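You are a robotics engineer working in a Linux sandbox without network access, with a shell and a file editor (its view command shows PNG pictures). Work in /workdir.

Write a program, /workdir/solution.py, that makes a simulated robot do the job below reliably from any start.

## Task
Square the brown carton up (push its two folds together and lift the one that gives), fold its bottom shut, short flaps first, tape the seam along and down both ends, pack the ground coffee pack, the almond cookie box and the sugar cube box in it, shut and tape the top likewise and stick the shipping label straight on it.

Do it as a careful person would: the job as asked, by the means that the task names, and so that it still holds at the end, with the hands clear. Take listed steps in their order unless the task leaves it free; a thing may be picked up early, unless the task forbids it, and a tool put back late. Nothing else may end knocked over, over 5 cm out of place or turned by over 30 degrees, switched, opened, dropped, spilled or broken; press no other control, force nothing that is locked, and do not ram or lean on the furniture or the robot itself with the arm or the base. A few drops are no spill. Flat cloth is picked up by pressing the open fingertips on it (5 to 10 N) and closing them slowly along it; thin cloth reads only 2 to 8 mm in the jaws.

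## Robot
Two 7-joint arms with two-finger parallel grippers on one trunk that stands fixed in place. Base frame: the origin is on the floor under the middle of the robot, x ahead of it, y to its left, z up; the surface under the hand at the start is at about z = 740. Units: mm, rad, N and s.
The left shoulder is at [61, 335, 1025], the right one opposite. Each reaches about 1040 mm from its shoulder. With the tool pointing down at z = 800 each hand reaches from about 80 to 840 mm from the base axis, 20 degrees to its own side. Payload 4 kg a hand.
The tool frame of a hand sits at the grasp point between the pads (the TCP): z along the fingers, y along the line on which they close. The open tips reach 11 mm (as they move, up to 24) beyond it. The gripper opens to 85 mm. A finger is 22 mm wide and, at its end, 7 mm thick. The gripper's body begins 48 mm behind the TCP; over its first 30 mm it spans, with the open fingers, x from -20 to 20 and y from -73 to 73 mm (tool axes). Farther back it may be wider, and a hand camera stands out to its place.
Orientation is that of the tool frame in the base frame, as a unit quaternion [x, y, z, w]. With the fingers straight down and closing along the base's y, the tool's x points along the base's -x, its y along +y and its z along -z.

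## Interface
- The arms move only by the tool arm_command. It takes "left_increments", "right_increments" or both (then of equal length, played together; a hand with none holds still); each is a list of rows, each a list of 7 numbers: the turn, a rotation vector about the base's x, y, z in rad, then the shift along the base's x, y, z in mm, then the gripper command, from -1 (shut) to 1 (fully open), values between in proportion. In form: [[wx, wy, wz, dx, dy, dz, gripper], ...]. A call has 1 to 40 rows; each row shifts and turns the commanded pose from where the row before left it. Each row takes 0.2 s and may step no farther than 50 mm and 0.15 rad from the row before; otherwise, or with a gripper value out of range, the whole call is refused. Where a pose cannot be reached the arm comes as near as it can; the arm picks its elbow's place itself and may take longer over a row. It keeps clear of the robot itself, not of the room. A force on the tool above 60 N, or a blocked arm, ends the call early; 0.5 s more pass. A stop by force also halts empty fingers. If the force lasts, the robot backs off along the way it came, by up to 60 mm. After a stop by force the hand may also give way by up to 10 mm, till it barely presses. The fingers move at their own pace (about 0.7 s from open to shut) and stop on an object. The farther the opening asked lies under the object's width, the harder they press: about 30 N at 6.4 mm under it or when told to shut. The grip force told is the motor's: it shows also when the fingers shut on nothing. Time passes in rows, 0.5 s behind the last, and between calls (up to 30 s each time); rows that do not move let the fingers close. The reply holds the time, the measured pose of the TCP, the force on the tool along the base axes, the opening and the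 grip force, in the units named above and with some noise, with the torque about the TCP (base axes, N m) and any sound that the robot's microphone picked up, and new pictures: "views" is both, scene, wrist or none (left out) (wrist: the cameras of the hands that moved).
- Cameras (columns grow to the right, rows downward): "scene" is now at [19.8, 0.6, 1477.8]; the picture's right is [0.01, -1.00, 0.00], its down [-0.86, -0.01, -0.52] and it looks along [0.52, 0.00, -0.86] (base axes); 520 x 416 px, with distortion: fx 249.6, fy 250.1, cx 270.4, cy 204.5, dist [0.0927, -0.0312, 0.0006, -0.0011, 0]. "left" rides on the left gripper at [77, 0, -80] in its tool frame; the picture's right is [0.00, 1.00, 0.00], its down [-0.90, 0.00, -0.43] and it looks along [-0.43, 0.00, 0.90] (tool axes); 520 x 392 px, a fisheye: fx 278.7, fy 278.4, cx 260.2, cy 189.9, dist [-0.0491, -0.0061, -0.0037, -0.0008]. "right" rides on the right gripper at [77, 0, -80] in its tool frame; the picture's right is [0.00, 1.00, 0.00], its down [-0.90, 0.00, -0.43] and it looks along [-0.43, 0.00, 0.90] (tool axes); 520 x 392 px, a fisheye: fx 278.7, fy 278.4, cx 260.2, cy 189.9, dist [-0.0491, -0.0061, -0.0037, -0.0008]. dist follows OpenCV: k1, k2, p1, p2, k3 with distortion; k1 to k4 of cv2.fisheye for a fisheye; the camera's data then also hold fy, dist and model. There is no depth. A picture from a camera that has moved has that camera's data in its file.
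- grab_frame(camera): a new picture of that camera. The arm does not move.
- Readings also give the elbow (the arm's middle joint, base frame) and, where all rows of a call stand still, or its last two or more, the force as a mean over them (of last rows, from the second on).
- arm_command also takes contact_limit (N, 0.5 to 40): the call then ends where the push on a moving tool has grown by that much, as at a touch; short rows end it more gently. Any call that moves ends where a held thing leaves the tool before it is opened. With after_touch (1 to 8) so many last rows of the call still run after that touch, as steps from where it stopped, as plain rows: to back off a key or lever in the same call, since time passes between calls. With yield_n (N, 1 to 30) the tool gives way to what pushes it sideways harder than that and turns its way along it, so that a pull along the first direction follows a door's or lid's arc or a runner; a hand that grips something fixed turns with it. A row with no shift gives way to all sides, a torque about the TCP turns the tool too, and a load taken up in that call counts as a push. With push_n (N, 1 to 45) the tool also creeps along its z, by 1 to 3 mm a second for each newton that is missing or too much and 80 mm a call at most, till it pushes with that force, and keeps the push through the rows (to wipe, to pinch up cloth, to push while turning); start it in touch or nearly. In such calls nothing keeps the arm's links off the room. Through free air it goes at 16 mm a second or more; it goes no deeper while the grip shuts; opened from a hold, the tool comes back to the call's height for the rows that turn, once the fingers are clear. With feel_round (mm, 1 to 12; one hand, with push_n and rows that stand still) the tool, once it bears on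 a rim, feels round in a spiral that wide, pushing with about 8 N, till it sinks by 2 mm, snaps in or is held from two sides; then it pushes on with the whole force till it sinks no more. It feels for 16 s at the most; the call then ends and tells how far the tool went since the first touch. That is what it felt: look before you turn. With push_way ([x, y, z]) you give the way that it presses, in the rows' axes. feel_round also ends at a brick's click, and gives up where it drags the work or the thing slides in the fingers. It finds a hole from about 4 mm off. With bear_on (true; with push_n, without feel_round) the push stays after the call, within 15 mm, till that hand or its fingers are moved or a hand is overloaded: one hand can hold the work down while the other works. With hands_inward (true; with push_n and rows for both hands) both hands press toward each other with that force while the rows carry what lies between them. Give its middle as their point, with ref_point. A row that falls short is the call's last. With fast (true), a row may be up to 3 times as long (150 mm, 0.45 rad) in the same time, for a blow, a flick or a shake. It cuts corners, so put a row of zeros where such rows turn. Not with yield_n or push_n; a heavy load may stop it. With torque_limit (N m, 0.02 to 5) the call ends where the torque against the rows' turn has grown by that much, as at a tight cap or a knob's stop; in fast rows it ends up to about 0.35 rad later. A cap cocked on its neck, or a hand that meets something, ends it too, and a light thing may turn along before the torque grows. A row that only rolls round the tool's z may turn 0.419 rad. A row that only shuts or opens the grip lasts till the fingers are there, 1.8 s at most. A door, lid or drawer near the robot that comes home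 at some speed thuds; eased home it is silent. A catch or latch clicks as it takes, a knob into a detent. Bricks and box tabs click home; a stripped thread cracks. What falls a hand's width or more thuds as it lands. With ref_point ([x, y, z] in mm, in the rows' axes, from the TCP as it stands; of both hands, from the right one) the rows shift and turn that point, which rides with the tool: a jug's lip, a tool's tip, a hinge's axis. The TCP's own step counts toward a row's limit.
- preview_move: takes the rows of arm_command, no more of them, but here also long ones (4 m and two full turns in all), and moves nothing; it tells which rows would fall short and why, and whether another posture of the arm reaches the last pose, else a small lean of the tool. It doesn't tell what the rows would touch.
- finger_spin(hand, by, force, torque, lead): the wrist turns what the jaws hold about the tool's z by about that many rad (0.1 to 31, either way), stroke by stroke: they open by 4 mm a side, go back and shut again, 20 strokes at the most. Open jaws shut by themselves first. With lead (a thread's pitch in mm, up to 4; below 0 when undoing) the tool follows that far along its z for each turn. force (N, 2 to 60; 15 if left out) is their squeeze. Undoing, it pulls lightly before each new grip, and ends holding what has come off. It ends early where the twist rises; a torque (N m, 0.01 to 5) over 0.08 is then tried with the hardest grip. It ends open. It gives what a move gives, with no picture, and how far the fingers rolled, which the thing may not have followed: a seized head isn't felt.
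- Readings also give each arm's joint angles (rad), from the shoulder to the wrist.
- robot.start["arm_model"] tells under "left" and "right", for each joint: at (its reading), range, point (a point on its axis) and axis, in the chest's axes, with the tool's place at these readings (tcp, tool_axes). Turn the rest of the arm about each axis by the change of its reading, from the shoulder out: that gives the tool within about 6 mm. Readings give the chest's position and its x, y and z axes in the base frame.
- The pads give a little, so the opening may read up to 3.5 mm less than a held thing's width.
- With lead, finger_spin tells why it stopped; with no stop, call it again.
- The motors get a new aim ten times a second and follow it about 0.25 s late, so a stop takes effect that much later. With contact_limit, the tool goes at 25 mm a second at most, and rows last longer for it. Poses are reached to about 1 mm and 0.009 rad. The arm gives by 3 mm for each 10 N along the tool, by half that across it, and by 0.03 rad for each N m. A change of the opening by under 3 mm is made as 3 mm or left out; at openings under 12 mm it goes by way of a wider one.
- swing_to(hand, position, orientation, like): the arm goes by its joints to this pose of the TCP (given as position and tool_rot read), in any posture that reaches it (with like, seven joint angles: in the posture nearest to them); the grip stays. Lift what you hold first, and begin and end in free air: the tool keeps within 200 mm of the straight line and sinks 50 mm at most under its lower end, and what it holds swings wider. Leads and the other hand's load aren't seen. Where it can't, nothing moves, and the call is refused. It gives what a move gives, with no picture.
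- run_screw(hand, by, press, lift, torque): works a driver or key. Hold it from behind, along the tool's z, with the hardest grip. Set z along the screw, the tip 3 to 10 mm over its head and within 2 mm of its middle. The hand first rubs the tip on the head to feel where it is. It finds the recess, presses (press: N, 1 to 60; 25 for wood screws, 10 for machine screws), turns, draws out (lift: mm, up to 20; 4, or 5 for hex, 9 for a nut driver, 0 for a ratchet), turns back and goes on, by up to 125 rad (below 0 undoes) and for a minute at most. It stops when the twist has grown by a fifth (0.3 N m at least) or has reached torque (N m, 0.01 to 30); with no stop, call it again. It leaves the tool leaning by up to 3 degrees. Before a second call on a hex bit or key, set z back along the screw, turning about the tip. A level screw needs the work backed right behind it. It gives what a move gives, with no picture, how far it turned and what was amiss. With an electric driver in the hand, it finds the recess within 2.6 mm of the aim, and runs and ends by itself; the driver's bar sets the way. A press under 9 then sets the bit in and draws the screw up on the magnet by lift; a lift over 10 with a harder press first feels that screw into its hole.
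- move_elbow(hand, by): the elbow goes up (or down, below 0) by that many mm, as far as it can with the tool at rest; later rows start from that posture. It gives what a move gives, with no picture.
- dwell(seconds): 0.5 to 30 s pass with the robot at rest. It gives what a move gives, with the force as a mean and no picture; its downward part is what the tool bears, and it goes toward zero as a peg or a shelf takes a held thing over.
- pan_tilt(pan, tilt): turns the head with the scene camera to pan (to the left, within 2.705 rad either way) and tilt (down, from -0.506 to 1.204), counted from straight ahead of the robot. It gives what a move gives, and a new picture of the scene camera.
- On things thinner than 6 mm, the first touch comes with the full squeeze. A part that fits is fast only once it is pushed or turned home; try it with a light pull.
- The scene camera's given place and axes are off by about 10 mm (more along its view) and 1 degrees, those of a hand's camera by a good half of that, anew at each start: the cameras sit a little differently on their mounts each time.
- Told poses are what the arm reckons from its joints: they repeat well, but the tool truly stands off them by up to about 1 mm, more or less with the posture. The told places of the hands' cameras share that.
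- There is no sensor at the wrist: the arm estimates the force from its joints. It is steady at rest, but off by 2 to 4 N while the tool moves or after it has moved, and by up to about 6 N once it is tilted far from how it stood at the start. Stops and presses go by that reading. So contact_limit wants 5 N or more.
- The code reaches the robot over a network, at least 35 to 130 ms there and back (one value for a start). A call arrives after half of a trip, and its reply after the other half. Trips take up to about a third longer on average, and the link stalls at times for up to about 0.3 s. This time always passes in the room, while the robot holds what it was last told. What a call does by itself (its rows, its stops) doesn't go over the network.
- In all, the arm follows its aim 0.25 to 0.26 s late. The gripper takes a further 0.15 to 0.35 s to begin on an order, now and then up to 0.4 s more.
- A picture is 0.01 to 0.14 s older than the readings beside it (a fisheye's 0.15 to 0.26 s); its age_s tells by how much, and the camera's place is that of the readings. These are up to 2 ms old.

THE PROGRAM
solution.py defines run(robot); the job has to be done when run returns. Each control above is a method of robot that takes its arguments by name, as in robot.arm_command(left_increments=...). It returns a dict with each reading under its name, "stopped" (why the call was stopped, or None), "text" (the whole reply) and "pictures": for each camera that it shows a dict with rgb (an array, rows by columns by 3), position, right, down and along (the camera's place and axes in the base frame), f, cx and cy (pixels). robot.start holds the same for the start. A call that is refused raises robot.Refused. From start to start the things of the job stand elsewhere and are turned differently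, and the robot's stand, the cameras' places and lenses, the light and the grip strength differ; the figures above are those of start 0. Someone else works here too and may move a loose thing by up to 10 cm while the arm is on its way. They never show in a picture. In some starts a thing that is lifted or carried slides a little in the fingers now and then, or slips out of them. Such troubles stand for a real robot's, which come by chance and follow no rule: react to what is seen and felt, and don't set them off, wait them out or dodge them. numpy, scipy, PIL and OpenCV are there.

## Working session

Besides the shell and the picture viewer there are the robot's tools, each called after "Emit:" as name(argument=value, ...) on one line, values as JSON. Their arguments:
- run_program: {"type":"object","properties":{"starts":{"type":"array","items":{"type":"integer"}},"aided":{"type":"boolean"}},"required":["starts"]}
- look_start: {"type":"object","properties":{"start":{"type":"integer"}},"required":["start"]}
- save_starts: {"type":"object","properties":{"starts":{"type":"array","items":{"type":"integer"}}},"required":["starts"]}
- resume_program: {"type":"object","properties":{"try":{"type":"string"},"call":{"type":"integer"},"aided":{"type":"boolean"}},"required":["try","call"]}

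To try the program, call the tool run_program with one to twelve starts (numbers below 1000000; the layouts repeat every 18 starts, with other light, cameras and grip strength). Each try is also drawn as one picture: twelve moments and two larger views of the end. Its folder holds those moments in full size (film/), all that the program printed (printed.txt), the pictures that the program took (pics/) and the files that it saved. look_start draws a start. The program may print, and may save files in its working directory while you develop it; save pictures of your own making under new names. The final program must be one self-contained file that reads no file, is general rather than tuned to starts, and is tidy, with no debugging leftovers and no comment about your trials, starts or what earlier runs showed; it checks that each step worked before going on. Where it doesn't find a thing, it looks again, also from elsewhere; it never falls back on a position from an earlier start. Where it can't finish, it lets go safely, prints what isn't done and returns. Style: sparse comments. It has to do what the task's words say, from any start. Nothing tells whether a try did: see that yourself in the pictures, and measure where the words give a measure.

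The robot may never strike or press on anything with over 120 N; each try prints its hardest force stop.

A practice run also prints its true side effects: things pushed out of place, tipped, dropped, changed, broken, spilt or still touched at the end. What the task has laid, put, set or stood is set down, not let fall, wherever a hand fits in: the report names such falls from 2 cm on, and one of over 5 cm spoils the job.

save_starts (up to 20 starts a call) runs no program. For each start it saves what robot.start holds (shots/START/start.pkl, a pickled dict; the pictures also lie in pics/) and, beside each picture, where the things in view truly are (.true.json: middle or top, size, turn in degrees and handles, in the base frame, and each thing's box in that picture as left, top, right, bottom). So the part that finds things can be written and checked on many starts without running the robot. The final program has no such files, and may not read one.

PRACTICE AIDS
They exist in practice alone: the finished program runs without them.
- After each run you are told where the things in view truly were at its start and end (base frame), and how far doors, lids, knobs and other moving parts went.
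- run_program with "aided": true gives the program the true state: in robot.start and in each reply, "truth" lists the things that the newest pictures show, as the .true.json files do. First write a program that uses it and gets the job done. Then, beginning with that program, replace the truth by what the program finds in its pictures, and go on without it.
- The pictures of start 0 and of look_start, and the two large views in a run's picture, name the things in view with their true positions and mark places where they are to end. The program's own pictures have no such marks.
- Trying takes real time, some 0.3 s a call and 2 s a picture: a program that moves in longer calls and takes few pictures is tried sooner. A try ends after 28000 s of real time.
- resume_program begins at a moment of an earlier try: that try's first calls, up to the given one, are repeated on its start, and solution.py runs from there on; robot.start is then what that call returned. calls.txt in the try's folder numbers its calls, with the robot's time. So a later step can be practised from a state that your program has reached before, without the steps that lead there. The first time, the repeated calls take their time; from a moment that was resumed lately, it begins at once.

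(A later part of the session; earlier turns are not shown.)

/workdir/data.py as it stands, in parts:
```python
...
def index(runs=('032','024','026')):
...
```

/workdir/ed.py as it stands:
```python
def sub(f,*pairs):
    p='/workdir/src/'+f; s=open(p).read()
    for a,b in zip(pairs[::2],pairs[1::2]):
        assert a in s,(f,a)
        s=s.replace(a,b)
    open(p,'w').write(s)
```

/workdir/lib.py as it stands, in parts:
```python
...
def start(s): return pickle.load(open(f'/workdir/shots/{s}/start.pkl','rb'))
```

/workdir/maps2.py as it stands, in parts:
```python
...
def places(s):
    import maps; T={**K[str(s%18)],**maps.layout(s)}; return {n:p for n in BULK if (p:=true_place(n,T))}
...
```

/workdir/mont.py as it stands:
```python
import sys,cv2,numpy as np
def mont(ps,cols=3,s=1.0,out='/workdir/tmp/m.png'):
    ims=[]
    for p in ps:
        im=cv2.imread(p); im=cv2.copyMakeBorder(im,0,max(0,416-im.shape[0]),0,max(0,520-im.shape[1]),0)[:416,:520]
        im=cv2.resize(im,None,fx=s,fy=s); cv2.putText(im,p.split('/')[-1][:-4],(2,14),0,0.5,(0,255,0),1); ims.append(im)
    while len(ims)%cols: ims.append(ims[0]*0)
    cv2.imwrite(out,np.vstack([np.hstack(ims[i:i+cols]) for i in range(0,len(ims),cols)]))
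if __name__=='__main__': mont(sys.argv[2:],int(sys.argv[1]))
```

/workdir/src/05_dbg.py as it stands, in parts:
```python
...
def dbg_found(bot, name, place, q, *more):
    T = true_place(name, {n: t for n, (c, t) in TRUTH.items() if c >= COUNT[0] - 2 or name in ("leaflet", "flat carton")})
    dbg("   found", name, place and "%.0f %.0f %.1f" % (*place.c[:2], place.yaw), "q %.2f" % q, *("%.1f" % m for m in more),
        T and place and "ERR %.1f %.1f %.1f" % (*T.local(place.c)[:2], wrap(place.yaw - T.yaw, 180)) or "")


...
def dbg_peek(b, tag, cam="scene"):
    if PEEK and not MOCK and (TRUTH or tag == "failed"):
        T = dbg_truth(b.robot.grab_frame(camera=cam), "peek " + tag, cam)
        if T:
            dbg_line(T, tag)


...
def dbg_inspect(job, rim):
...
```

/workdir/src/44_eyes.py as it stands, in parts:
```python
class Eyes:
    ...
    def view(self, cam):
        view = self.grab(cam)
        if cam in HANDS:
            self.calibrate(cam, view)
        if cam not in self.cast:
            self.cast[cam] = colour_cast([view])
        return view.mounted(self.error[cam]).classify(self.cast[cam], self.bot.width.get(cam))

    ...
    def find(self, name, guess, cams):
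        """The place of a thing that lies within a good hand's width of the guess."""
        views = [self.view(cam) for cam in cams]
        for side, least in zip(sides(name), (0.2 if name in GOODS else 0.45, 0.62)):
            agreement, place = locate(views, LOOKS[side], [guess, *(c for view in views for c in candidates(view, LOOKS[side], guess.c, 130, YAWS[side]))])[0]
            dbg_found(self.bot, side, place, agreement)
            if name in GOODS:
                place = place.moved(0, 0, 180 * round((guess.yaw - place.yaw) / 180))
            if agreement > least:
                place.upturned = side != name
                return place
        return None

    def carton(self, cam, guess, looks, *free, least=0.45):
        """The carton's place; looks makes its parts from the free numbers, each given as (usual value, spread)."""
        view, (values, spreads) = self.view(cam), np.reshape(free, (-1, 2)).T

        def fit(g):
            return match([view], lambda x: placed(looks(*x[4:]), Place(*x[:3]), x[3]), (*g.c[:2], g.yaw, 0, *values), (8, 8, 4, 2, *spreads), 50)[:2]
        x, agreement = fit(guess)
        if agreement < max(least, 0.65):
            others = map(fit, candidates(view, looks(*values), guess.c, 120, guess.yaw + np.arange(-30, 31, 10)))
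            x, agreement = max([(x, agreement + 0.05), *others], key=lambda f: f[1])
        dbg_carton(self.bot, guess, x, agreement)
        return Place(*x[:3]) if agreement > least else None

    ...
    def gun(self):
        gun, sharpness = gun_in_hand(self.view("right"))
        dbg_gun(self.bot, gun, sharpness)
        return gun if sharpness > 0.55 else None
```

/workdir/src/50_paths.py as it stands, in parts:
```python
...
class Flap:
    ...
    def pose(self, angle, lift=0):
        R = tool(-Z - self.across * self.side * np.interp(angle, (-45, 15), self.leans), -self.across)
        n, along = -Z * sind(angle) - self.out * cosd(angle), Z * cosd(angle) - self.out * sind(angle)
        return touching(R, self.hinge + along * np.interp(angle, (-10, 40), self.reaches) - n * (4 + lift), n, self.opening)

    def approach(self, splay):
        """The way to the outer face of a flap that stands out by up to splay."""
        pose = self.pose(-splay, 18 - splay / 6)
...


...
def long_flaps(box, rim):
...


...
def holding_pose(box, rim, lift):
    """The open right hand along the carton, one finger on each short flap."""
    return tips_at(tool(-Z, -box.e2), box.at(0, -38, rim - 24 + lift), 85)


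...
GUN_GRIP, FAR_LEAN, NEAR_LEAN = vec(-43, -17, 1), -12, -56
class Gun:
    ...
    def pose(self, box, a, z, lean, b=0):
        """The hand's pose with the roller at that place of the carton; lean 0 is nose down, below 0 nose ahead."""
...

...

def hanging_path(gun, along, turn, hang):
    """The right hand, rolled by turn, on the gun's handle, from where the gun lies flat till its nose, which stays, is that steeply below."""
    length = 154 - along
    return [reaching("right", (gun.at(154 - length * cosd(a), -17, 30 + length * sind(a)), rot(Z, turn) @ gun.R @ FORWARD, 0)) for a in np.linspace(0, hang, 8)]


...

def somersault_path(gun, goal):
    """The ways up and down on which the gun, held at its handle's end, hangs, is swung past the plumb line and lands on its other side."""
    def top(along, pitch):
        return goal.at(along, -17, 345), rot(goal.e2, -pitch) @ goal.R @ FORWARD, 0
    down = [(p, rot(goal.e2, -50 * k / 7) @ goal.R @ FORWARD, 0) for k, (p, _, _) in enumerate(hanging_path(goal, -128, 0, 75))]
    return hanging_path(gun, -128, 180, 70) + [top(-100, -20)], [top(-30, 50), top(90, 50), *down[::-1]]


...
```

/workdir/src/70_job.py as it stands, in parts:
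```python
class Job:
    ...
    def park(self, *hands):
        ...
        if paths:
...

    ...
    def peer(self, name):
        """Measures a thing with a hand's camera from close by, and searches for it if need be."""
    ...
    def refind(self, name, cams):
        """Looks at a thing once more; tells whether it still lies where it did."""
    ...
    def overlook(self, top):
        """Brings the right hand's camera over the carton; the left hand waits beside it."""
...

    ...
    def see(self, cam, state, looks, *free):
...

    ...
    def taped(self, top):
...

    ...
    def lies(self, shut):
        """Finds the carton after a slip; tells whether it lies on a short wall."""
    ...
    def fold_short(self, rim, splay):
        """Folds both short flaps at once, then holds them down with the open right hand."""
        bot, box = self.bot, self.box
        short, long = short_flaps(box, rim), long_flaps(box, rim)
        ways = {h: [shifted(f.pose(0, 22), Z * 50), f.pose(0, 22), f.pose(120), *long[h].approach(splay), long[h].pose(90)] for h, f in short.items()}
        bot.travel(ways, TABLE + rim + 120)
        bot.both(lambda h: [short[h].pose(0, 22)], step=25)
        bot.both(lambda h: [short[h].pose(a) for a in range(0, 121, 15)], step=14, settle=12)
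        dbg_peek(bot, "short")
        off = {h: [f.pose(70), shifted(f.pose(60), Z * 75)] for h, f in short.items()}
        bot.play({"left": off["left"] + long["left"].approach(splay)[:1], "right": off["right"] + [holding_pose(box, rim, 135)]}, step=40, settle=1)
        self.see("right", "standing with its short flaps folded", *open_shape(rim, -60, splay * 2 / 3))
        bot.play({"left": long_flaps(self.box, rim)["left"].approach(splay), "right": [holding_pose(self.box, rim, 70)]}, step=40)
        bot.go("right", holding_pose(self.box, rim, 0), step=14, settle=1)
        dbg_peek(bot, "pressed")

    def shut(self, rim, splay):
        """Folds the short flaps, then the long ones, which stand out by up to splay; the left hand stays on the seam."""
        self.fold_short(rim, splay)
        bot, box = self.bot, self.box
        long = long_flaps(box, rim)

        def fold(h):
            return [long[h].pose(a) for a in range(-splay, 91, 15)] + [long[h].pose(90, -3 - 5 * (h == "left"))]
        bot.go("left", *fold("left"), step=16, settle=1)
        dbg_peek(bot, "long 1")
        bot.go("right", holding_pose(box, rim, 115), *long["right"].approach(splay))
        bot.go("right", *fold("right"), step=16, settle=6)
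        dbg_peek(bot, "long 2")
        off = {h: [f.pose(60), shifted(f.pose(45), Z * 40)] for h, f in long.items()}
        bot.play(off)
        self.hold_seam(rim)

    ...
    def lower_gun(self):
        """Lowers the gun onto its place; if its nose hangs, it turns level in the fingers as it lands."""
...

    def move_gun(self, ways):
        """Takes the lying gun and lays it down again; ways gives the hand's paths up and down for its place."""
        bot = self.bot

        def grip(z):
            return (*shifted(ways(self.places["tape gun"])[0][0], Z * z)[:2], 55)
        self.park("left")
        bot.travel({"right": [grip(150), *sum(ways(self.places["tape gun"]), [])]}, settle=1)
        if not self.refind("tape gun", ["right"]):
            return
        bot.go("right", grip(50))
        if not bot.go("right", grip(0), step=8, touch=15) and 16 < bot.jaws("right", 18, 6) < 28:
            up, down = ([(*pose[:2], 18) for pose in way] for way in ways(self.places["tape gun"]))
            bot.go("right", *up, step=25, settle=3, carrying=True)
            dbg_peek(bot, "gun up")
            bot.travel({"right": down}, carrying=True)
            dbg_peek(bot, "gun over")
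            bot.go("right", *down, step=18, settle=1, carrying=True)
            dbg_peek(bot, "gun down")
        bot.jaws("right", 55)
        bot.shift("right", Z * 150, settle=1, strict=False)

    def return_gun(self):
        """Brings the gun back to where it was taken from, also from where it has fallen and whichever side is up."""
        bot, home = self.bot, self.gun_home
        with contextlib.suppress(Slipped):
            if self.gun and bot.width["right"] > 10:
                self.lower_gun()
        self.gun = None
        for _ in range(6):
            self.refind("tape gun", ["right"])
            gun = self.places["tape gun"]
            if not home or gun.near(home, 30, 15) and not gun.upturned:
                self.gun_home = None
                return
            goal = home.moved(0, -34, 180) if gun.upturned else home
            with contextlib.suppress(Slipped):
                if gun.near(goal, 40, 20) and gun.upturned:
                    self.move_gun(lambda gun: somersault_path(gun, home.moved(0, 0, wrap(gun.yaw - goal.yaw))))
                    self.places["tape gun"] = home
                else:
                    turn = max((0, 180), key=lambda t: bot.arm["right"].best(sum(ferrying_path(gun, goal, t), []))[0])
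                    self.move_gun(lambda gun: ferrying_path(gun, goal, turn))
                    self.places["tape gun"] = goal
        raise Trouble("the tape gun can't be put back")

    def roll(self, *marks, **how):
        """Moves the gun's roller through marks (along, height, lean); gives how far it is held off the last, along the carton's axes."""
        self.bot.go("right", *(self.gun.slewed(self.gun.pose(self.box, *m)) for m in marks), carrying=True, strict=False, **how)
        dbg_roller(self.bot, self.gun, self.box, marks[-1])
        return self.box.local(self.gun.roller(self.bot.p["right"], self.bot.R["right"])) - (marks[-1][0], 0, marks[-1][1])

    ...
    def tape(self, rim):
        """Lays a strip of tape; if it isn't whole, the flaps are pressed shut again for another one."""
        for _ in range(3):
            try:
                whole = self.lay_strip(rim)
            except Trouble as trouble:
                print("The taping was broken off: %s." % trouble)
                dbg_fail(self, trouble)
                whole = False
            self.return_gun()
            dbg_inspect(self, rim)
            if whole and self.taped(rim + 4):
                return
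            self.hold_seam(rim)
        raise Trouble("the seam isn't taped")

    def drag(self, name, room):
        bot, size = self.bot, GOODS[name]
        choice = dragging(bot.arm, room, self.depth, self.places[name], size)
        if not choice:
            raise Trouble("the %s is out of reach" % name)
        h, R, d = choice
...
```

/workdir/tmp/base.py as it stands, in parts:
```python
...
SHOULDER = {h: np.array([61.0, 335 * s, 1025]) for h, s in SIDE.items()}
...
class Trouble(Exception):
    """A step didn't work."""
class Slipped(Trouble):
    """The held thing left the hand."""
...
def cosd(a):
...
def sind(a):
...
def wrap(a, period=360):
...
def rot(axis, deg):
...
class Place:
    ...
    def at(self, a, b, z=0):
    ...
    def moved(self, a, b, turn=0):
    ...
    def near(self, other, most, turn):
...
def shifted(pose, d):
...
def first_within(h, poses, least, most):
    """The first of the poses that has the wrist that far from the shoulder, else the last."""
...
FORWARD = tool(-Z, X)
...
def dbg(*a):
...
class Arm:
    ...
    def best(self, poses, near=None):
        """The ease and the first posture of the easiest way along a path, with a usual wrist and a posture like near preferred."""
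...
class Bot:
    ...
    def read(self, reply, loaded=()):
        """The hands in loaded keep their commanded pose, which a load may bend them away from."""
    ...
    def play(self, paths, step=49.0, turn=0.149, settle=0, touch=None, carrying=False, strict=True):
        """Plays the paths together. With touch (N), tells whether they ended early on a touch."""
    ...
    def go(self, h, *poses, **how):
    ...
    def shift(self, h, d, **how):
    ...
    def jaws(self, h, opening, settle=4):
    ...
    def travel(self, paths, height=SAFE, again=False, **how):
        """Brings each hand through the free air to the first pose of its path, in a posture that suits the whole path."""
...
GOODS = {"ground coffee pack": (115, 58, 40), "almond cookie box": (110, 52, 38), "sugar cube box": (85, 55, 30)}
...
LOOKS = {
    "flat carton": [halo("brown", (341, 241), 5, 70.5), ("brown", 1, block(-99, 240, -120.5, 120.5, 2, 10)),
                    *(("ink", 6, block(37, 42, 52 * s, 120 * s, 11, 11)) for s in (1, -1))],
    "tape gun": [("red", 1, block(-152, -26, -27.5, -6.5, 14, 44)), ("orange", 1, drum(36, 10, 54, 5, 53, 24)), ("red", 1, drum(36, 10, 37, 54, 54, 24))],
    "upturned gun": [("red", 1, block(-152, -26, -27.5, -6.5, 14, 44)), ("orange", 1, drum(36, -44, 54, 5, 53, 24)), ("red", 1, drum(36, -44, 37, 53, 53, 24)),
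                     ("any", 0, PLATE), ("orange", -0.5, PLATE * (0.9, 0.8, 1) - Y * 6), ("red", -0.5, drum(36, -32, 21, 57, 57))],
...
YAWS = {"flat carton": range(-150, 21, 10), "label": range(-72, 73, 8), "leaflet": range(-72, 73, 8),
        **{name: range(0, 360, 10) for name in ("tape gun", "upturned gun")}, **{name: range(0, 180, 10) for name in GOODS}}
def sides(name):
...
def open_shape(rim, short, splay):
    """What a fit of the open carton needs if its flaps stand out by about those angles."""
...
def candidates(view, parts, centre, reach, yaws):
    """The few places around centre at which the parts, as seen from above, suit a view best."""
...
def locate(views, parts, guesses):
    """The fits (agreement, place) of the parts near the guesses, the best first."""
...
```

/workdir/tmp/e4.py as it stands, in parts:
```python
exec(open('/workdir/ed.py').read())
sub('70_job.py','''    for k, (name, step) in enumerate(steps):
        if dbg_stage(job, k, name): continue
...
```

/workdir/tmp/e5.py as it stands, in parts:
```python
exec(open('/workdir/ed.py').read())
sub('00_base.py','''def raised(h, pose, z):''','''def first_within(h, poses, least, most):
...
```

```bash
cd /workdir; grep -v "^        q" runs/070_start323/log.txt | cut -c1-220 | sed 's/|l [^|]*//' | tail -60
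```

```text
   found tape gun 780 -257 112.2 q -0.50 ERR -191.8 -7.2 3.2
   found upturned gun 882 -424 -69.8 q 0.90 
#40 move_gun:1919 t=595 |r 845,-373,920 F-1,3,0 w55
   found tape gun 808 -657 12.0 q -0.01 ERR 196.1 -110.5 83.0
   found upturned gun 881 -423 -69.3 q 0.82 
#42 move_gun:1922 t=598 |r 845,-373,820 F-1,2,0 w55
#43 move_gun:1923 t=600 |r 845,-373,772 F-3,2,4 w55
#44 move_gun:1923 t=603 |r 844,-373,772 F-2,2,5 w30
#45 move_gun:1931 t=605 |r 844,-372,772 F-1,2,2 w55
#46 move_gun:1932 t=608 |r 845,-374,919 F-0,4,2 w55
   found tape gun 488 -667 -10.0 q 0.00 ERR 70.8 -427.6 57.0
   found upturned gun 503 -554 -152.0 q 0.00 
#48 peer:1569 t=613 |r 538,-568,1049 F2,1,0 w85
   found tape gun 367 -488 -156.4 q -0.69 ERR -141.0 -468.8 -89.4
   found upturned gun 684 -578 120.7 q -1.11 
#50 guesses:1555 t=616 |r 450,-500,1060 F1,-1,-0 w85
#53 peer:1569 t=623 |r 788,-390,1050 F-1,1,1 w85
   found tape gun 777 -257 114.0 q -0.47 ERR -193.5 -1.6 1.0
   found upturned gun 886 -418 -66.1 q 0.91 
#55 move_gun:1919 t=629 |r 846,-370,921 F-0,2,0 w55
   found tape gun 780 -257 112.5 q 0.47 ERR -193.2 1.2 -0.5
   found tape gun 513 -592 -130.0 q 0.00 ERR 11.5 -375.3 -63.0
   found upturned gun 514 -555 -150.8 q -0.00 
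#58 peer:1569 t=636 |r 538,-567,1049 F1,0,-1 w85
   found tape gun 220 -343 -18.0 q -0.38 ERR -332.1 -547.8 49.0
   found upturned gun 691 -603 127.6 q -1.13 
#60 guesses:1555 t=638 |r 450,-500,1060 F1,0,-1 w85
#63 peer:1569 t=645 |r 788,-390,1050 F-2,1,-1 w85
   found tape gun 777 -257 113.6 q -0.46 ERR -194.3 -1.6 0.6
   found upturned gun 885 -419 -66.1 q 0.92 
#65 move_gun:1919 t=651 |r 844,-371,919 F-3,2,-0 w55
   found tape gun 779 -258 112.4 q 0.48 ERR -191.7 0.4 -0.6
   found tape gun 488 -672 50.0 q 0.00 ERR 75.4 -429.5 -63.0
   found upturned gun 503 -564 -155.5 q 0.00 
#68 peer:1569 t=657 |r 538,-567,1050 F1,2,-0 w85
   found tape gun 223 -330 -41.2 q -0.42 ERR -342.7 -539.9 25.8
   found upturned gun 687 -591 124.5 q -1.16 
#70 guesses:1555 t=660 |r 450,-500,1060 F1,-1,-1 w85
#73 peer:1569 t=667 |r 787,-391,1050 F-1,1,0 w85
   found tape gun 772 -256 115.4 q -0.50 ERR -196.8 -5.1 2.4
   found upturned gun 885 -419 -66.4 q 0.90 
#75 move_gun:1919 t=673 |r 845,-371,920 F-1,2,1 w55
   found tape gun 779 -258 112.7 q 0.47 ERR -191.8 0.1 -0.3
   found tape gun 448 -662 50.0 q 0.00 ERR 50.6 -462.5 -63.0
   found upturned gun 503 -562 -154.3 q 0.00 
#78 peer:1569 t=679 |r 538,-568,1050 F1,1,-1 w85
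   found tape gun 221 -343 -18.6 q -0.36 ERR -332.2 -546.7 48.4
   found upturned gun 693 -585 122.7 q -1.00 
#80 guesses:1555 t=682 |r 450,-499,1060 F1,0,-2 w85
#83 peer:1569 t=689 |r 788,-391,1050 F-1,0,0 w85
   found tape gun 775 -257 114.9 q -0.48 ERR -195.0 -3.4 1.9
   found upturned gun 885 -418 -65.9 q 0.92 
#85 move_gun:1919 t=695 |r 846,-369,920 F-1,2,1 w55
   found tape gun 778 -256 112.5 q 0.46 ERR -194.3 0.4 -0.5
FAILED the tape gun can't be put back | run:2296 return_gun:1956
   T failed c=466,-153,792 yaw=9.0 tilt=90 bt=52 bw=93 ft=52 rt=89 rw=87
   T failed c=466,-153,792 yaw=9.0 tilt=90 bt=52 bw=93 ft=52 rt=89 rw=87
   T failed c=466,-153,792 yaw=9.0 tilt=90 bt=52 bw=93 ft=52 rt=89 rw=87
#90  t=700 |r 450,-500,1060 F0,2,-2 w85
   T gun end c=466,-153,792 yaw=9.0 tilt=90 bt=52 bw=93 fb=90 ft=52 lt=89 lw=87 rt=89 rw=87
```

```bash
cd /workdir; grep -v "^        q" runs/070_start323/log.txt | cut -c1-200 | sed 's/|l [^|]*//' | sed -n 14,52p | grep -v mount; grep -o '"red tape gun": {[^}]*}' runs/070_start323/seen.jsonl | uniq | head -5; ls runs/070_start323/pics | grep png | sed -n '14,24p' | tr '\n' ' '
```

```text
#15  t=542 |r 540,-411,1059 F-0,-1,-0 w85
   found tape gun 241 -575 -98.3 q -0.38 ERR -33.8 -616.1 -24.3
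   found upturned gun 515 -487 10.9 q -1.38 
#17 peer:1568 t=545 |r 540,-411,1059 F-0,-1,-0 w85
#18 peer:1569 t=548 |r 531,-535,1050 F1,1,0 w85
   found tape gun 538 -375 4.0 q -0.60 ERR -144.3 -275.6 78.0
   found upturned gun 540 -534 12.8 q -1.44 
#20 guesses:1555 t=551 |r 450,-499,1060 F1,1,0 w85
#23 peer:1569 t=557 |r 779,-397,1050 F-1,2,1 w85
   found tape gun 837 -439 -93.3 q -0.49 ERR -1.1 -6.3 -19.3
   found upturned gun 876 -427 -72.6 q 0.90 
#25 move_gun:1919 t=563 |r 842,-374,920 F-1,2,1 w55
   found tape gun 789 -653 10.4 q -0.01 ERR 191.9 -111.5 84.4
   found upturned gun 878 -427 -72.2 q 0.82 
#27 move_gun:1922 t=566 |r 843,-375,820 F-1,2,1 w55
#28 move_gun:1923 t=568 |r 843,-375,772 F-1,2,5 w55
#29 move_gun:1923 t=571 |r 843,-375,772 F-1,3,4 w30
#30 move_gun:1931 t=573 |r 843,-374,771 F-1,3,3 w55
#31 move_gun:1932 t=575 |r 843,-375,921 F-2,0,1 w55
   found tape gun 495 -560 -149.3 q 0.00 ERR 2.6 -374.8 -78.3
   found upturned gun 498 -558 -148.4 q -0.00 
#33 peer:1569 t=580 |r 538,-568,1050 F-0,0,-1 w85
   found tape gun 252 -333 -76.3 q -0.89 ERR -292.0 -531.3 -5.3
   found upturned gun 697 -572 123.4 q -1.03 
#35 guesses:1555 t=583 |r 450,-500,1060 F2,1,-1 w85
#38 peer:1569 t=590 |r 784,-392,1050 F-2,2,1 w85
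   found tape gun 780 -257 112.2 q -0.50 ERR -191.8 -7.2 3.2
   found upturned gun 882 -424 -69.8 q 0.90 
#40 move_gun:1919 t=595 |r 845,-373,920 F-1,3,0 w55
   found tape gun 808 -657 12.0 q -0.01 ERR 196.1 -110.5 83.0
   found upturned gun 881 -423 -69.3 q 0.82 
#42 move_gun:1922 t=598 |r 845,-373,820 F-1,2,0 w55
#43 move_gun:1923 t=600 |r 845,-373,772 F-3,2,4 w55
#44 move_gun:1923 t=603 |r 844,-373,772 F-2,2,5 w30
#45 move_gun:1931 t=605 |r 844,-372,772 F-1,2,2 w55
"red tape gun": {"name": "red tape gun", "centre": [843.0, -438.0, 767.0], "size": [307.0, 125.0, 58.0], "yaw": -74.0, "tilt": 176, "foot_top_z": [727.0, 808.0], "handles": [[834.0, -344.0, 761.0]]}
"red tape gun": {"name": "red tape gun", "centre": [849.0, -436.0, 767.0], "size": [307.0, 125.0, 58.0], "yaw": -71.0, "tilt": 176, "foot_top_z": [727.0, 808.0], "handles": [[834.0, -342.0, 761.0]]}
"red tape gun": {"name": "red tape gun", "centre": [854.0, -435.0, 767.0], "size": [307.0, 125.0, 58.0], "yaw": -67.0, "tilt": 176, "foot_top_z": [727.0, 808.0], "handles": [[834.0, -342.0, 761.0]]}
315_right.png 318_scene.png 319_scene.png 321_right.png 323_right.png 329_right.png 331_right.png 334_scene.png 335_scene.png 337_right.png 339_right.png 
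```

```bash
cd /workdir; P=runs/070_start323/pics; python3 mont.py 3 $P/321_right.png $P/323_right.png $P/339_right.png
```

```text
(no output)
```

View /workdir/tmp/m.png

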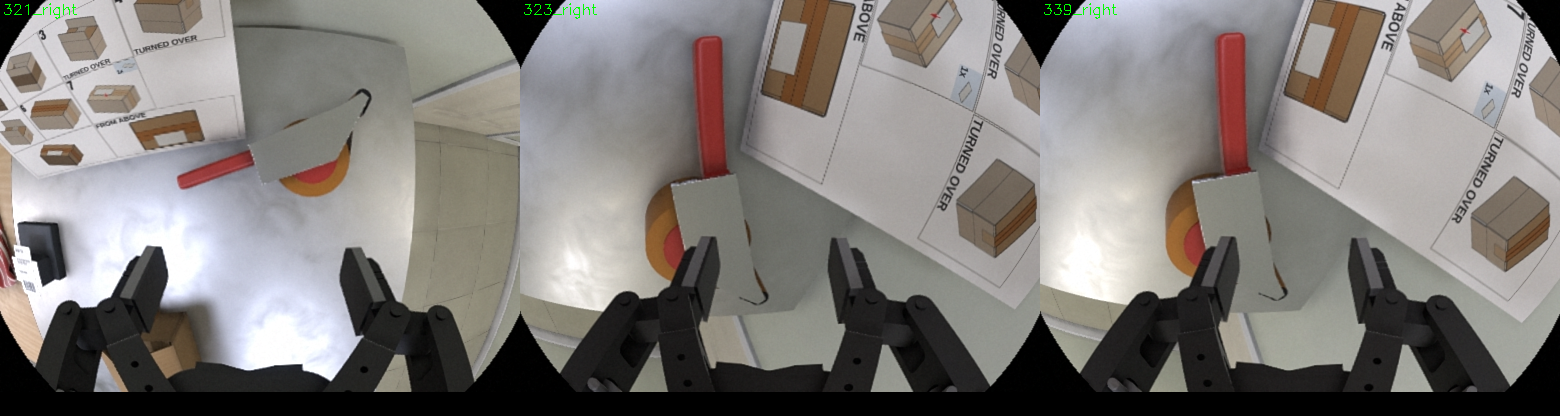

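```bash
cd /workdir; python3 - <<'E'
exec(open('/workdir/ed.py').read())
s=open('src/44_eyes.py').read()
a=s.index('        views = [self.view(cam) for cam in cams]'); b=s.index('    def carton(')
s=s[:a]+'''        views, fits = [self.view(cam) for cam in cams], []
        for side, least in zip(sides(name), (0.2 if name in GOODS else 0.45, 0.62)):
            agreement, place = locate(views, LOOKS[side], [guess, *(c for view in views for c in candidates(view, LOOKS[side], guess.c, 130, YAWS[side]))])[0]
            dbg_found(self.bot, side, place, agreement)
            if name in GOODS:
                place = place.moved(0, 0, 180 * round((guess.yaw - place.yaw) / 180))
            place.upturned = side != name
            fits.append((agreement - least, place))
        margin, place = max(fits, key=lambda f: f[0])
        return place if margin > 0 else None

'''+s[b:]
open('src/44_eyes.py','w').write(s)
s=open('src/50_paths.py').read()
a=s.index('def hanging_path('); b=s.index('def somersault_path(')
s=s[:a]+'''def handle_pose(gun, along, z, turn):
    """The right hand, rolled by turn, on the line of the gun's handle; it leans no more than it must."""
    point, R = gun.at(along, -17, 30 + z), rot(Z, turn) @ gun.R @ FORWARD
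    return first_within("right", [(point, rot(np.cross(point - SHOULDER["right"], Z), a) @ R, 18) for a in range(0, 51, 2)], 0, 712)


def hanging_path(gun, along, turn, hang):
    """The hand on the gun's handle, from where the gun lies flat till its nose, which stays, is that steeply below."""
    return [handle_pose(gun, 154 - (154 - along) * cosd(a), (154 - along) * sind(a), turn) for a in np.linspace(0, hang, 8)]


def ferrying_path(gun, goal, turn):
    """The ways up and down on which the gun is carried high over the carton; its nose may hang."""
    def way(place):
        return hanging_path(place, -60, turn, 52) + [handle_pose(place, 22, z, turn) for z in (240, 310, 380)]
    return way(gun), way(goal)[::-1]


'''+s[b:]
s=s.replace("rot(goal.e2, -pitch) @ goal.R @ FORWARD, 0","rot(goal.e2, -pitch) @ goal.R @ FORWARD, 18").replace("@ goal.R @ FORWARD, 0) for k","@ goal.R @ FORWARD, 18) for k")
open('src/50_paths.py','w').write(s)
sub('70_job.py','''    def move_gun(self, ways):
        """Takes the lying gun and lays it down again; ways gives the hand's paths up and down for its place."""''','''    def move_gun(self, ways, goal):
        """Takes the lying gun and lays it down on the goal; ways gives the hand's paths up and down for the place where it lies."""''',
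'''16 < bot.jaws("right", 18, 6) < 28:
            up, down = ([(*pose[:2], 18) for pose in way] for way in ways(self.places["tape gun"]))
''','''19 < bot.jaws("right", 18, 6) < 37:
            up, down = ways(self.places["tape gun"])
''',
'''            dbg_peek(bot, "gun down")
''','''            dbg_peek(bot, "gun down")
            self.places["tape gun"] = goal
''',
'''wrap(gun.yaw - goal.yaw))))
                    self.places["tape gun"] = home
''','''wrap(gun.yaw - goal.yaw))), home)
''',
'''goal, turn))
                    self.places["tape gun"] = goal
''','''goal, turn), goal)
''')
E
python3 exp.py tmp/g4.py; cat > lg2 <<'E'
#!/bin/bash
grep -v "^        q\|mount\|T failed" runs/$1_*/log.txt | sed 's/|l [^|]*//' | cut -c1-200 | grep -v "q -\|q 0.[0-2]" | tail -n +${2:-12}
E
chmod +x lg2
```

```text
2276 lines
```

Emit:
resume_program(try="062_start323", call=237, aided=true)

```text
start 323: the program ran to its end; ended at 631 s after 67 calls; force stops 0; side effects: none; picture: runs/071_start323/film.png
truly, at the start (base frame, mm): brown carton middle [429.0, -206.0, 742.0], turned -78.0 degrees; ground coffee pack middle [367.0, -19.0, 760.0], turned 30.0 degrees; brown carton inside top [386.0, -215.0, 813.0], turned -78.0 degrees; almond cookie box middle [366.0, 93.0, 759.0], turned -13.0 degrees; sugar cube box middle [514.0, 24.0, 755.0], turned -113.0 degrees; shipping label middle [653.0, 36.0, 815.0], turned -88.0 degrees; brown carton back top flap middle [542.0, -325.0, 751.0], turned to 0.0 degrees (shut 90.0, open 0.0); brown carton back wall middle [458.0, -343.0, 751.0], turned to 178.0 degrees (shut 90.0, open 0.0); brown carton back bottom flap middle [373.0, -360.0, 751.0], turned to 0.0 degrees (shut 90.0, open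 0.0); red tape gun middle [532.0, -533.0, 769.0], turned 13.0 degrees; brown carton front top flap middle [514.0, -188.0, 742.0], turned to 0.0 degrees (shut 90.0, open 0.0); brown carton left top flap middle [504.0, -159.0, 748.0], turned to 0.0 degrees (shut 90.0, open 0.0); brown carton left wall middle [423.0, -176.0, 748.0], turned to 2.0 degrees (shut 90.0, open 0.0); brown carton front bottom flap middle [345.0, -223.0, 742.0], turned to 0.0 degrees (shut 90.0, open 0.0); brown carton left bottom flap middle [343.0, -193.0, 748.0], turned to 0.0 degrees (shut 90.0, open 0.0); label feeder middle [683.0, 37.0, 777.0], turned -88.0 degrees
truly, at the end (base frame, mm): brown carton middle [466.0, -153.0, 792.0], turned 9.0 degrees; ground coffee pack middle [527.0, -221.0, 767.0], turned -82.0 degrees; brown carton inside top [477.0, -224.0, 748.0], turned 9.0 degrees; sugar cube box middle [521.0, -218.0, 802.0], turned -80.0 degrees; shipping label middle [653.0, 36.0, 815.0], turned -88.0 degrees; red tape gun middle [530.0, -534.0, 767.0], turned -168.0 degrees; brown carton back top flap middle [490.0, -266.0, 865.0], turned to 52.3 degrees (shut 90.0, open 0.0); brown carton back wall middle [494.0, -294.0, 792.0], turned to 92.7 degrees (shut 90.0, open 0.0); brown carton left top flap middle [415.0, -233.0, 840.0], turned to 88.6 degrees (shut 90.0, open 0.0); brown carton right top flap middle [546.0, -215.0, 840.0], turned to 88.6 degrees (shut 90.0, open 0.0); brown carton front top flap middle [470.0, -181.0, 865.0], turned to 52.4 degrees (shut 90.0, open 0.0); brown carton left wall middle [380.0, -240.0, 792.0], turned to 87.3 degrees (shut 90.0, open 0.0); red napkin middle [652.0, 271.0, 748.0], its own corners [[622.0, 398.0, 741.0], [691.0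, 216.0, 754.0], [669.0, 318.0, 755.0], [780.0, 265.0, 749.0]], 36% lying open; brown carton right wall middle [581.0, -208.0, 792.0], turned to 87.3 degrees (shut 90.0, open 0.0); brown carton front bottom flap middle [472.0, -189.0, 742.0], turned to 90.0 degrees (shut 90.0, open 0.0)
truly, parts that move: brown carton back top flap turns from 90 (shut) to 0 (open) degrees: 0 at the start, 0 to 89.8 on the way, 52.3 at the end; brown carton back wall turns from 90 (shut) to 0 (open) degrees: 178 at the start, 92.7 to 178 on the way, 92.7 at the end; brown carton back bottom flap turns from 90 (shut) to 0 (open) degrees: 0 at the start, 0 to 0 on the way, 0 at the end; brown carton front top flap turns from 90 (shut) to 0 (open) degrees: 0 at the start, 0 to 90 on the way, 52.4 at the end; brown carton left top flap turns from 90 (shut) to 0 (open) degrees: 0 at the start, 0 to 89.7 on the way, 88.6 at the end; brown carton left wall turns from 90 (shut) to 0 (open) degrees: 2 at the start, 2 to 87.3 on the way, 87.3 at the end; brown carton front bottom flap turns from 90 (shut) to 0 (open) degrees: 0 at the start, 0 to 90 on the way, 90 at the end; brown carton left bottom flap turns from 90 (shut) to 0 (open) degrees: 0 at the start, 0 to 0 on the way, 0 at the end
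Trouble("the tape gun can't be put back")
```

```bash
cd /workdir; ./lg2 071 | head -70
```

```text
#18 peer:1573 t=546 |r 531,-534,1050 F-0,1,-0 w85
#20 guesses:1559 t=548 |r 450,-500,1060 F0,0,0 w85
#23 peer:1573 t=555 |r 779,-396,1050 F-2,1,0 w85
   found upturned gun 876 -426 -72.6 q 0.90 
#25 move_gun:1923 t=561 |r 842,-374,919 F-0,1,-1 w55
   found upturned gun 878 -425 -72.1 q 0.82 
#27 move_gun:1926 t=564 |r 844,-374,821 F-0,2,1 w55
#28 move_gun:1927 t=566 |r 844,-374,770 F-1,2,2 w55
#29 move_gun:1927 t=569 |r 844,-374,773 F-1,2,2 w26
#30 move_gun:1929 t=575 |r 869,-452,1150 F-4,1,-2 w22
   T gun up {'centre': [897.0, -516.0, 1123.0], 'yaw': -54.0, 'tilt': 139, 'foot_top_z': [1024.0, 1222.0], 'handles': [[856.0, -438.0, 1157.0]]}
#32 move_gun:1931 t=579 |r 514,-556,1151 F2,2,-4 w22
   T gun over {'centre': [453.0, -551.0, 1106.0], 'yaw': -168.0, 'tilt': 140, 'foot_top_z': [985.0, 1227.0], 'handles': [[527.0, -554.0, 1166.0]]}
#34 move_gun:1933 t=585 |r 593,-537,770 F0,0,3 w22
   T gun down {'centre': [529.0, -533.0, 768.0], 'yaw': -168.0, 'tilt': 178, 'foot_top_z': [732.0, 804.0], 'handles': [[624.0, -530.0, 764.0]]}
#36 move_gun:1936 t=587 |r 593,-537,769 F1,1,-0 w55
#37 move_gun:1937 t=589 |r 592,-536,920 F2,3,-0 w55
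   found upturned gun 538 -568 -167.4 q 0.66 
#39 move_gun:1923 t=592 |r 659,-522,919 F1,0,-1 w55
   found upturned gun 536 -564 -169.4 q 0.44 
#41 peer:1573 t=596 |r 538,-568,1050 F1,2,-1 w85
   found upturned gun 536 -568 -167.3 q 0.79 
   found upturned gun 536 -569 -167.2 q 0.79 
#44 move_gun:1923 t=600 |r 657,-523,920 F1,1,-0 w55
   found upturned gun 537 -566 -168.9 q 0.47 
#46 peer:1573 t=604 |r 536,-568,1050 F-0,2,-0 w85
   found upturned gun 535 -568 -167.3 q 0.79 
   found upturned gun 536 -569 -167.2 q 0.79 
#49 move_gun:1923 t=608 |r 657,-523,920 F0,-0,-1 w55
   found upturned gun 535 -565 -168.8 q 0.46 
#51 peer:1573 t=612 |r 537,-569,1049 F1,1,-1 w85
   found upturned gun 536 -568 -167.1 q 0.78 
   found upturned gun 535 -568 -167.4 q 0.78 
#54 move_gun:1923 t=616 |r 656,-524,920 F0,1,1 w55
   found upturned gun 535 -566 -168.6 q 0.46 
#56 peer:1573 t=620 |r 536,-568,1050 F1,1,-0 w85
   found upturned gun 536 -568 -167.3 q 0.79 
   found upturned gun 537 -569 -166.9 q 0.79 
#59 move_gun:1923 t=624 |r 657,-523,920 F-0,1,1 w55
   found upturned gun 535 -565 -169.1 q 0.46 
#61 peer:1573 t=628 |r 537,-569,1050 F1,1,-0 w85
   found upturned gun 536 -568 -167.4 q 0.79 
FAILED the tape gun can't be put back | run:2299 return_gun:1959
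#66  t=631 |r 450,-499,1060 F1,-0,-0 w85
   T gun end {'centre': [530.0, -534.0, 767.0], 'yaw': -168.0, 'tilt': 176, 'foot_top_z': [727.0, 808.0], 'handles': [[624.0, -530.0, 761.0]]}
```

```bash
cd /workdir; python3 - <<'E'
exec(open('/workdir/ed.py').read())
s=open('src/70_job.py').read()
a=s.index('    def move_gun('); b=s.index('    def roll(self')
s=s[:a]+'''    def move_gun(self, up, down, goal):
        """Takes the lying gun, moves it along the ways up and down and lets go of it on the goal."""
        bot, ready = self.bot, (*up[0][:2], 55)
        self.park("left")
        bot.travel({"right": [shifted(ready, Z * 150), *up, *down]})
        bot.go("right", shifted(ready, Z * 50))
        if not bot.go("right", ready, step=8, touch=15) and 19 < bot.jaws("right", 18, 6) < 37:
            bot.go("right", *up, step=25, settle=3, carrying=True)
            dbg_peek(bot, "gun up")
            bot.travel({"right": down}, carrying=True)
            dbg_peek(bot, "gun over")
            bot.go("right", *down, step=18, settle=1, carrying=True)
            dbg_peek(bot, "gun down")
            self.places["tape gun"] = goal
        bot.jaws("right", 55)
        bot.shift("right", Z * 150, strict=False)

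    def return_gun(self):
        """Brings the gun back to where it was taken from, also from where it has fallen and whichever side is up."""
        bot, home = self.bot, self.gun_home
        with contextlib.suppress(Slipped):
            if self.gun and bot.width["right"] > 10:
                self.lower_gun()
        self.gun = None
        self.refind("tape gun", ["right"])
        for _ in range(7):
            gun = self.places["tape gun"]
            if not home or gun.near(home, 30, 15) and not gun.upturned:
                self.gun_home = None
                return
            goal = home.moved(0, -34, 180) if gun.upturned else home
            with contextlib.suppress(Slipped):
                if gun.upturned and gun.near(goal, 40, 15):
                    self.move_gun(*somersault_path(gun, home), home)
                else:
                    self.move_gun(*max((ferrying_path(gun, goal, turn) for turn in (0, 180)), key=lambda ways: bot.arm["right"].best(sum(ways, []))[0]), goal)
            self.peer("tape gun")
        raise Trouble("the tape gun can't be put back")

'''+s[b:]
open('src/70_job.py','w').write(s)
E
python3 exp.py tmp/g4.py
```

```text
2270 lines
```

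Emit:
resume_program(try="062_start323", call=237, aided=true)

```text
start 323: the program ran to its end; ended at 627 s after 54 calls; force stops 0; side effects: none; picture: runs/072_start323/film.png
truly, at the start (base frame, mm): brown carton middle [429.0, -206.0, 742.0], turned -78.0 degrees; ground coffee pack middle [367.0, -19.0, 760.0], turned 30.0 degrees; brown carton inside top [386.0, -215.0, 813.0], turned -78.0 degrees; almond cookie box middle [366.0, 93.0, 759.0], turned -13.0 degrees; sugar cube box middle [514.0, 24.0, 755.0], turned -113.0 degrees; shipping label middle [653.0, 36.0, 815.0], turned -88.0 degrees; brown carton back top flap middle [542.0, -325.0, 751.0], turned to 0.0 degrees (shut 90.0, open 0.0); brown carton back wall middle [458.0, -343.0, 751.0], turned to 178.0 degrees (shut 90.0, open 0.0); brown carton back bottom flap middle [373.0, -360.0, 751.0], turned to 0.0 degrees (shut 90.0, open 0.0); red tape gun middle [532.0, -533.0, 769.0], turned 13.0 degrees; brown carton front top flap middle [514.0, -188.0, 742.0], turned to 0.0 degrees (shut 90.0, open 0.0); brown carton left top flap middle [504.0, -159.0, 748.0], turned to 0.0 degrees (shut 90.0, open 0.0); brown carton left wall middle [423.0, -176.0, 748.0], turned to 2.0 degrees (shut 90.0, open 0.0); brown carton front bottom flap middle [345.0, -223.0, 742.0], turned to 0.0 degrees (shut 90.0, open 0.0); brown carton left bottom flap middle [343.0, -193.0, 748.0], turned to 0.0 degrees (shut 90.0, open 0.0); label feeder middle [683.0, 37.0, 777.0], turned -88.0 degrees
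truly, at the end (base frame, mm): brown carton middle [466.0, -153.0, 792.0], turned 9.0 degrees; ground coffee pack middle [527.0, -221.0, 767.0], turned -82.0 degrees; sugar cube box middle [521.0, -218.0, 802.0], turned -80.0 degrees; shipping label middle [653.0, 36.0, 815.0], turned -88.0 degrees; brown carton back top flap middle [490.0, -266.0, 865.0], turned to 52.3 degrees (shut 90.0, open 0.0); red tape gun middle [539.0, -533.0, 769.0], turned 12.0 degrees; brown carton back wall middle [494.0, -294.0, 792.0], turned to 92.7 degrees (shut 90.0, open 0.0); brown carton left top flap middle [415.0, -233.0, 840.0], turned to 88.6 degrees (shut 90.0, open 0.0); brown carton right top flap middle [546.0, -215.0, 840.0], turned to 88.6 degrees (shut 90.0, open 0.0); brown carton front top flap middle [470.0, -181.0, 865.0], turned to 52.4 degrees (shut 90.0, open 0.0); brown carton left wall middle [380.0, -240.0, 792.0], turned to 87.3 degrees (shut 90.0, open 0.0); red napkin middle [652.0, 271.0, 748.0], its own corners [[622.0, 398.0, 741.0], [691.0, 216.0, 754.0], [669.0, 318.0, 755.0], [780.0, 265.0, 749.0]], 36% lying open; brown carton right wall middle [581.0, -208.0, 792.0], turned to 87.3 degrees (shut 90.0, open 0.0)
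truly, parts that move: brown carton back top flap turns from 90 (shut) to 0 (open) degrees: 0 at the start, 0 to 89.8 on the way, 52.3 at the end; brown carton back wall turns from 90 (shut) to 0 (open) degrees: 178 at the start, 92.7 to 178 on the way, 92.7 at the end; brown carton back bottom flap turns from 90 (shut) to 0 (open) degrees: 0 at the start, 0 to 0 on the way, 0 at the end; brown carton front top flap turns from 90 (shut) to 0 (open) degrees: 0 at the start, 0 to 90 on the way, 52.4 at the end; brown carton left top flap turns from 90 (shut) to 0 (open) degrees: 0 at the start, 0 to 89.7 on the way, 88.6 at the end; brown carton left wall turns from 90 (shut) to 0 (open) degrees: 2 at the start, 2 to 87.3 on the way, 87.3 at the end; brown carton front bottom flap turns from 90 (shut) to 0 (open) degrees: 0 at the start, 0 to 90 on the way, 90 at the end; brown carton left bottom flap turns from 90 (shut) to 0 (open) degrees: 0 at the start, 0 to 0 on the way, 0 at the end
```

```bash
cd /workdir; ./lg2 072 24 | head -50
```

```text
#33 move_gun:1927 t=585 |r 593,-538,771 F0,0,3 w22
   T gun down {'centre': [528.0, -534.0, 768.0], 'yaw': -168.0, 'tilt': 178, 'foot_top_z': [735.0, 802.0], 'handles': [[623.0, -531.0, 766.0]]}
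#35 move_gun:1930 t=587 |r 593,-537,770 F0,1,0 w56
#36 move_gun:1931 t=589 |r 593,-538,919 F1,2,0 w56
#37 peer:1573 t=592 |r 537,-567,1050 F1,1,-0 w85
   found upturned gun 535 -569 -167.3 q 0.79 
#39 move_gun:1920 t=595 |r 656,-524,920 F-1,2,-0 w55
#40 move_gun:1921 t=596 |r 656,-523,819 F-1,1,0 w55
#41 move_gun:1922 t=599 |r 657,-523,770 F2,0,1 w55
#42 move_gun:1922 t=601 |r 657,-523,770 F1,1,0 w22
#43 move_gun:1923 t=606 |r 437,-571,1085 F2,0,-4 w22
   T gun up {'centre': [388.0, -566.0, 941.0], 'yaw': -165.0, 'tilt': 104, 'foot_top_z': [785.0, 1098.0], 'handles': [[413.0, -577.0, 1032.0]]}
#45 move_gun:1925 t=610 |r 504,-556,1085 F-2,4,-3 w22
   T gun over {'centre': [549.0, -529.0, 942.0], 'yaw': 12.0, 'tilt': 71, 'foot_top_z': [788.0, 1097.0], 'handles': [[523.0, -552.0, 1031.0]]}
#47 move_gun:1927 t=617 |r 411,-577,776 F-1,1,14 w22
   T gun down {'centre': [539.0, -533.0, 773.0], 'yaw': 12.0, 'tilt': 6, 'foot_top_z': [728.0, 818.0], 'handles': [[452.0, -569.0, 763.0]]}
#49 move_gun:1930 t=620 |r 411,-577,776 F1,1,1 w55
#50 move_gun:1931 t=622 |r 410,-576,920 F2,1,-2 w55
#51 peer:1573 t=624 |r 532,-533,1050 F-0,1,-0 w85
   found tape gun 538 -532 12.5 q 0.90 ERR -0.9 1.2 0.5
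   found upturned gun 516 -497 33.1 q 0.45 
#53  t=626 |r 449,-500,1059 F1,1,-1 w85
   T gun end {'centre': [539.0, -533.0, 769.0], 'yaw': 12.0, 'tilt': 0, 'foot_top_z': [740.0, 798.0], 'handles': [[451.0, -570.0, 769.0]]}
```

```bash
cd /workdir; python3 - <<'E'
exec(open('/workdir/ed.py').read())
s=open('src/70_job.py').read()
a=s.index('    def shut(self'); b=s.index('        bot, box = self.bot, self.box\n        onto, span')
s=s[:a]+'''    def fold_long(self, rim, splay):
        """Folds the left long flap, then the right one, and lets both spring back."""
        bot, long = self.bot, long_flaps(self.box, rim)

        def fold(h):
            return [long[h].pose(a) for a in range(-splay, 91, 15)] + [long[h].pose(90, -3 - 5 * (h == "left"))]
        bot.go("left", *fold("left"), step=16, settle=1)
        dbg_peek(bot, "long 1")
        bot.go("right", holding_pose(self.box, rim, 115), *long["right"].approach(splay))
        bot.go("right", *fold("right"), step=16, settle=6)
        dbg_peek(bot, "long 2")
        bot.play({h: [f.pose(60), shifted(f.pose(45), Z * 40)] for h, f in long.items()})

    def shut(self, rim, splay):
        """Folds the short flaps, then the long ones, which stand out by up to splay; they are folded anew if the carton slid away meanwhile."""
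        self.fold_short(rim, splay)
        for _ in range(3):
            before = self.box
            self.fold_long(rim, splay)
            self.see_folded(rim)
            if self.box.near(before, 32, 12):
                break
            dbg("   REFOLD")
            self.bot.travel({"left": long_flaps(self.box, rim)["left"].approach(splay), "right": [holding_pose(self.box, rim, 135)]})
            self.bot.go("left", *long_flaps(self.box, rim)["left"].approach(splay))
        self.hold_seam(rim)

    def see_folded(self, rim):
        self.overlook(rim + 45)
        self.see("right", "standing with its flaps folded", *open_shape(rim, -88, -53))

    def hold_seam(self, rim):
        """Presses both long flaps, which have sprung back a little, shut with the left hand, which stays there."""
'''+s[b:]
open('src/70_job.py','w').write(s)
sub('70_job.py','''            self.return_gun()
            dbg_inspect(self, rim)
            if whole and self.taped(rim + 4):
                return
            self.hold_seam(rim)
''','''            try:
                self.return_gun()
            except Trouble as trouble:
                if not whole:
                    raise
                print("Not done: putting the tape gun back (%s)." % trouble)
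            dbg_inspect(self, rim)
            if whole and self.taped(rim + 4):
                return
            self.see_folded(rim)
            self.hold_seam(rim)
''')
E
cat > tmp/g5.py <<'E'
real_far, DONE = Job.tape_far_end, []
def far_end(self, top):
    if not DONE:
        DONE.append(1)
        bot = self.bot
        rng = np.random.default_rng(int(abs(bot.robot.start["pictures"]["scene"]["cx"]) * 1000))
        course = self.gun.course(self.box, top, FAR_LEAN)
        bot.travel({"right": course}, carrying=True)
        k = int(rng.integers(0, 3))
        if k: bot.go("right", *course[1:k + 1], carrying=True, strict=False)
        dbg("   DROP at", k)
        bot.jaws("right", 60, 8)
        dbg_peek(bot, "gun dropped")
        raise Slipped("test drop")
    return real_far(self, top)
Job.tape_far_end = far_end
run = whole
E
python3 exp.py tmp/g5.py until=5; grep -o "g[34][0-9]$" -c runs/0[45]*/log.txt | sort -t: -k2 -n | tail -3; for f in runs/04[0-9]*/log.txt; do echo $f $(grep -A1 "fetch_gun" $f | grep -o "g[0-9]*$" | sort -V | tail -1); done 2>/dev/null | sed 's/runs.//;s/.log.txt//' | sort -k2 -V | tail -8
```

```text
2288 lines
runs/043_start206/log.txt:89
runs/043_start200/log.txt:92
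runs/053_start271/log.txt:94
048_start252 g40
044_start224 g41
041_start55 g42
046_start238 g42
044_start229 g43
046_start241 g43
046_start242 g43
044_start230 g44
```

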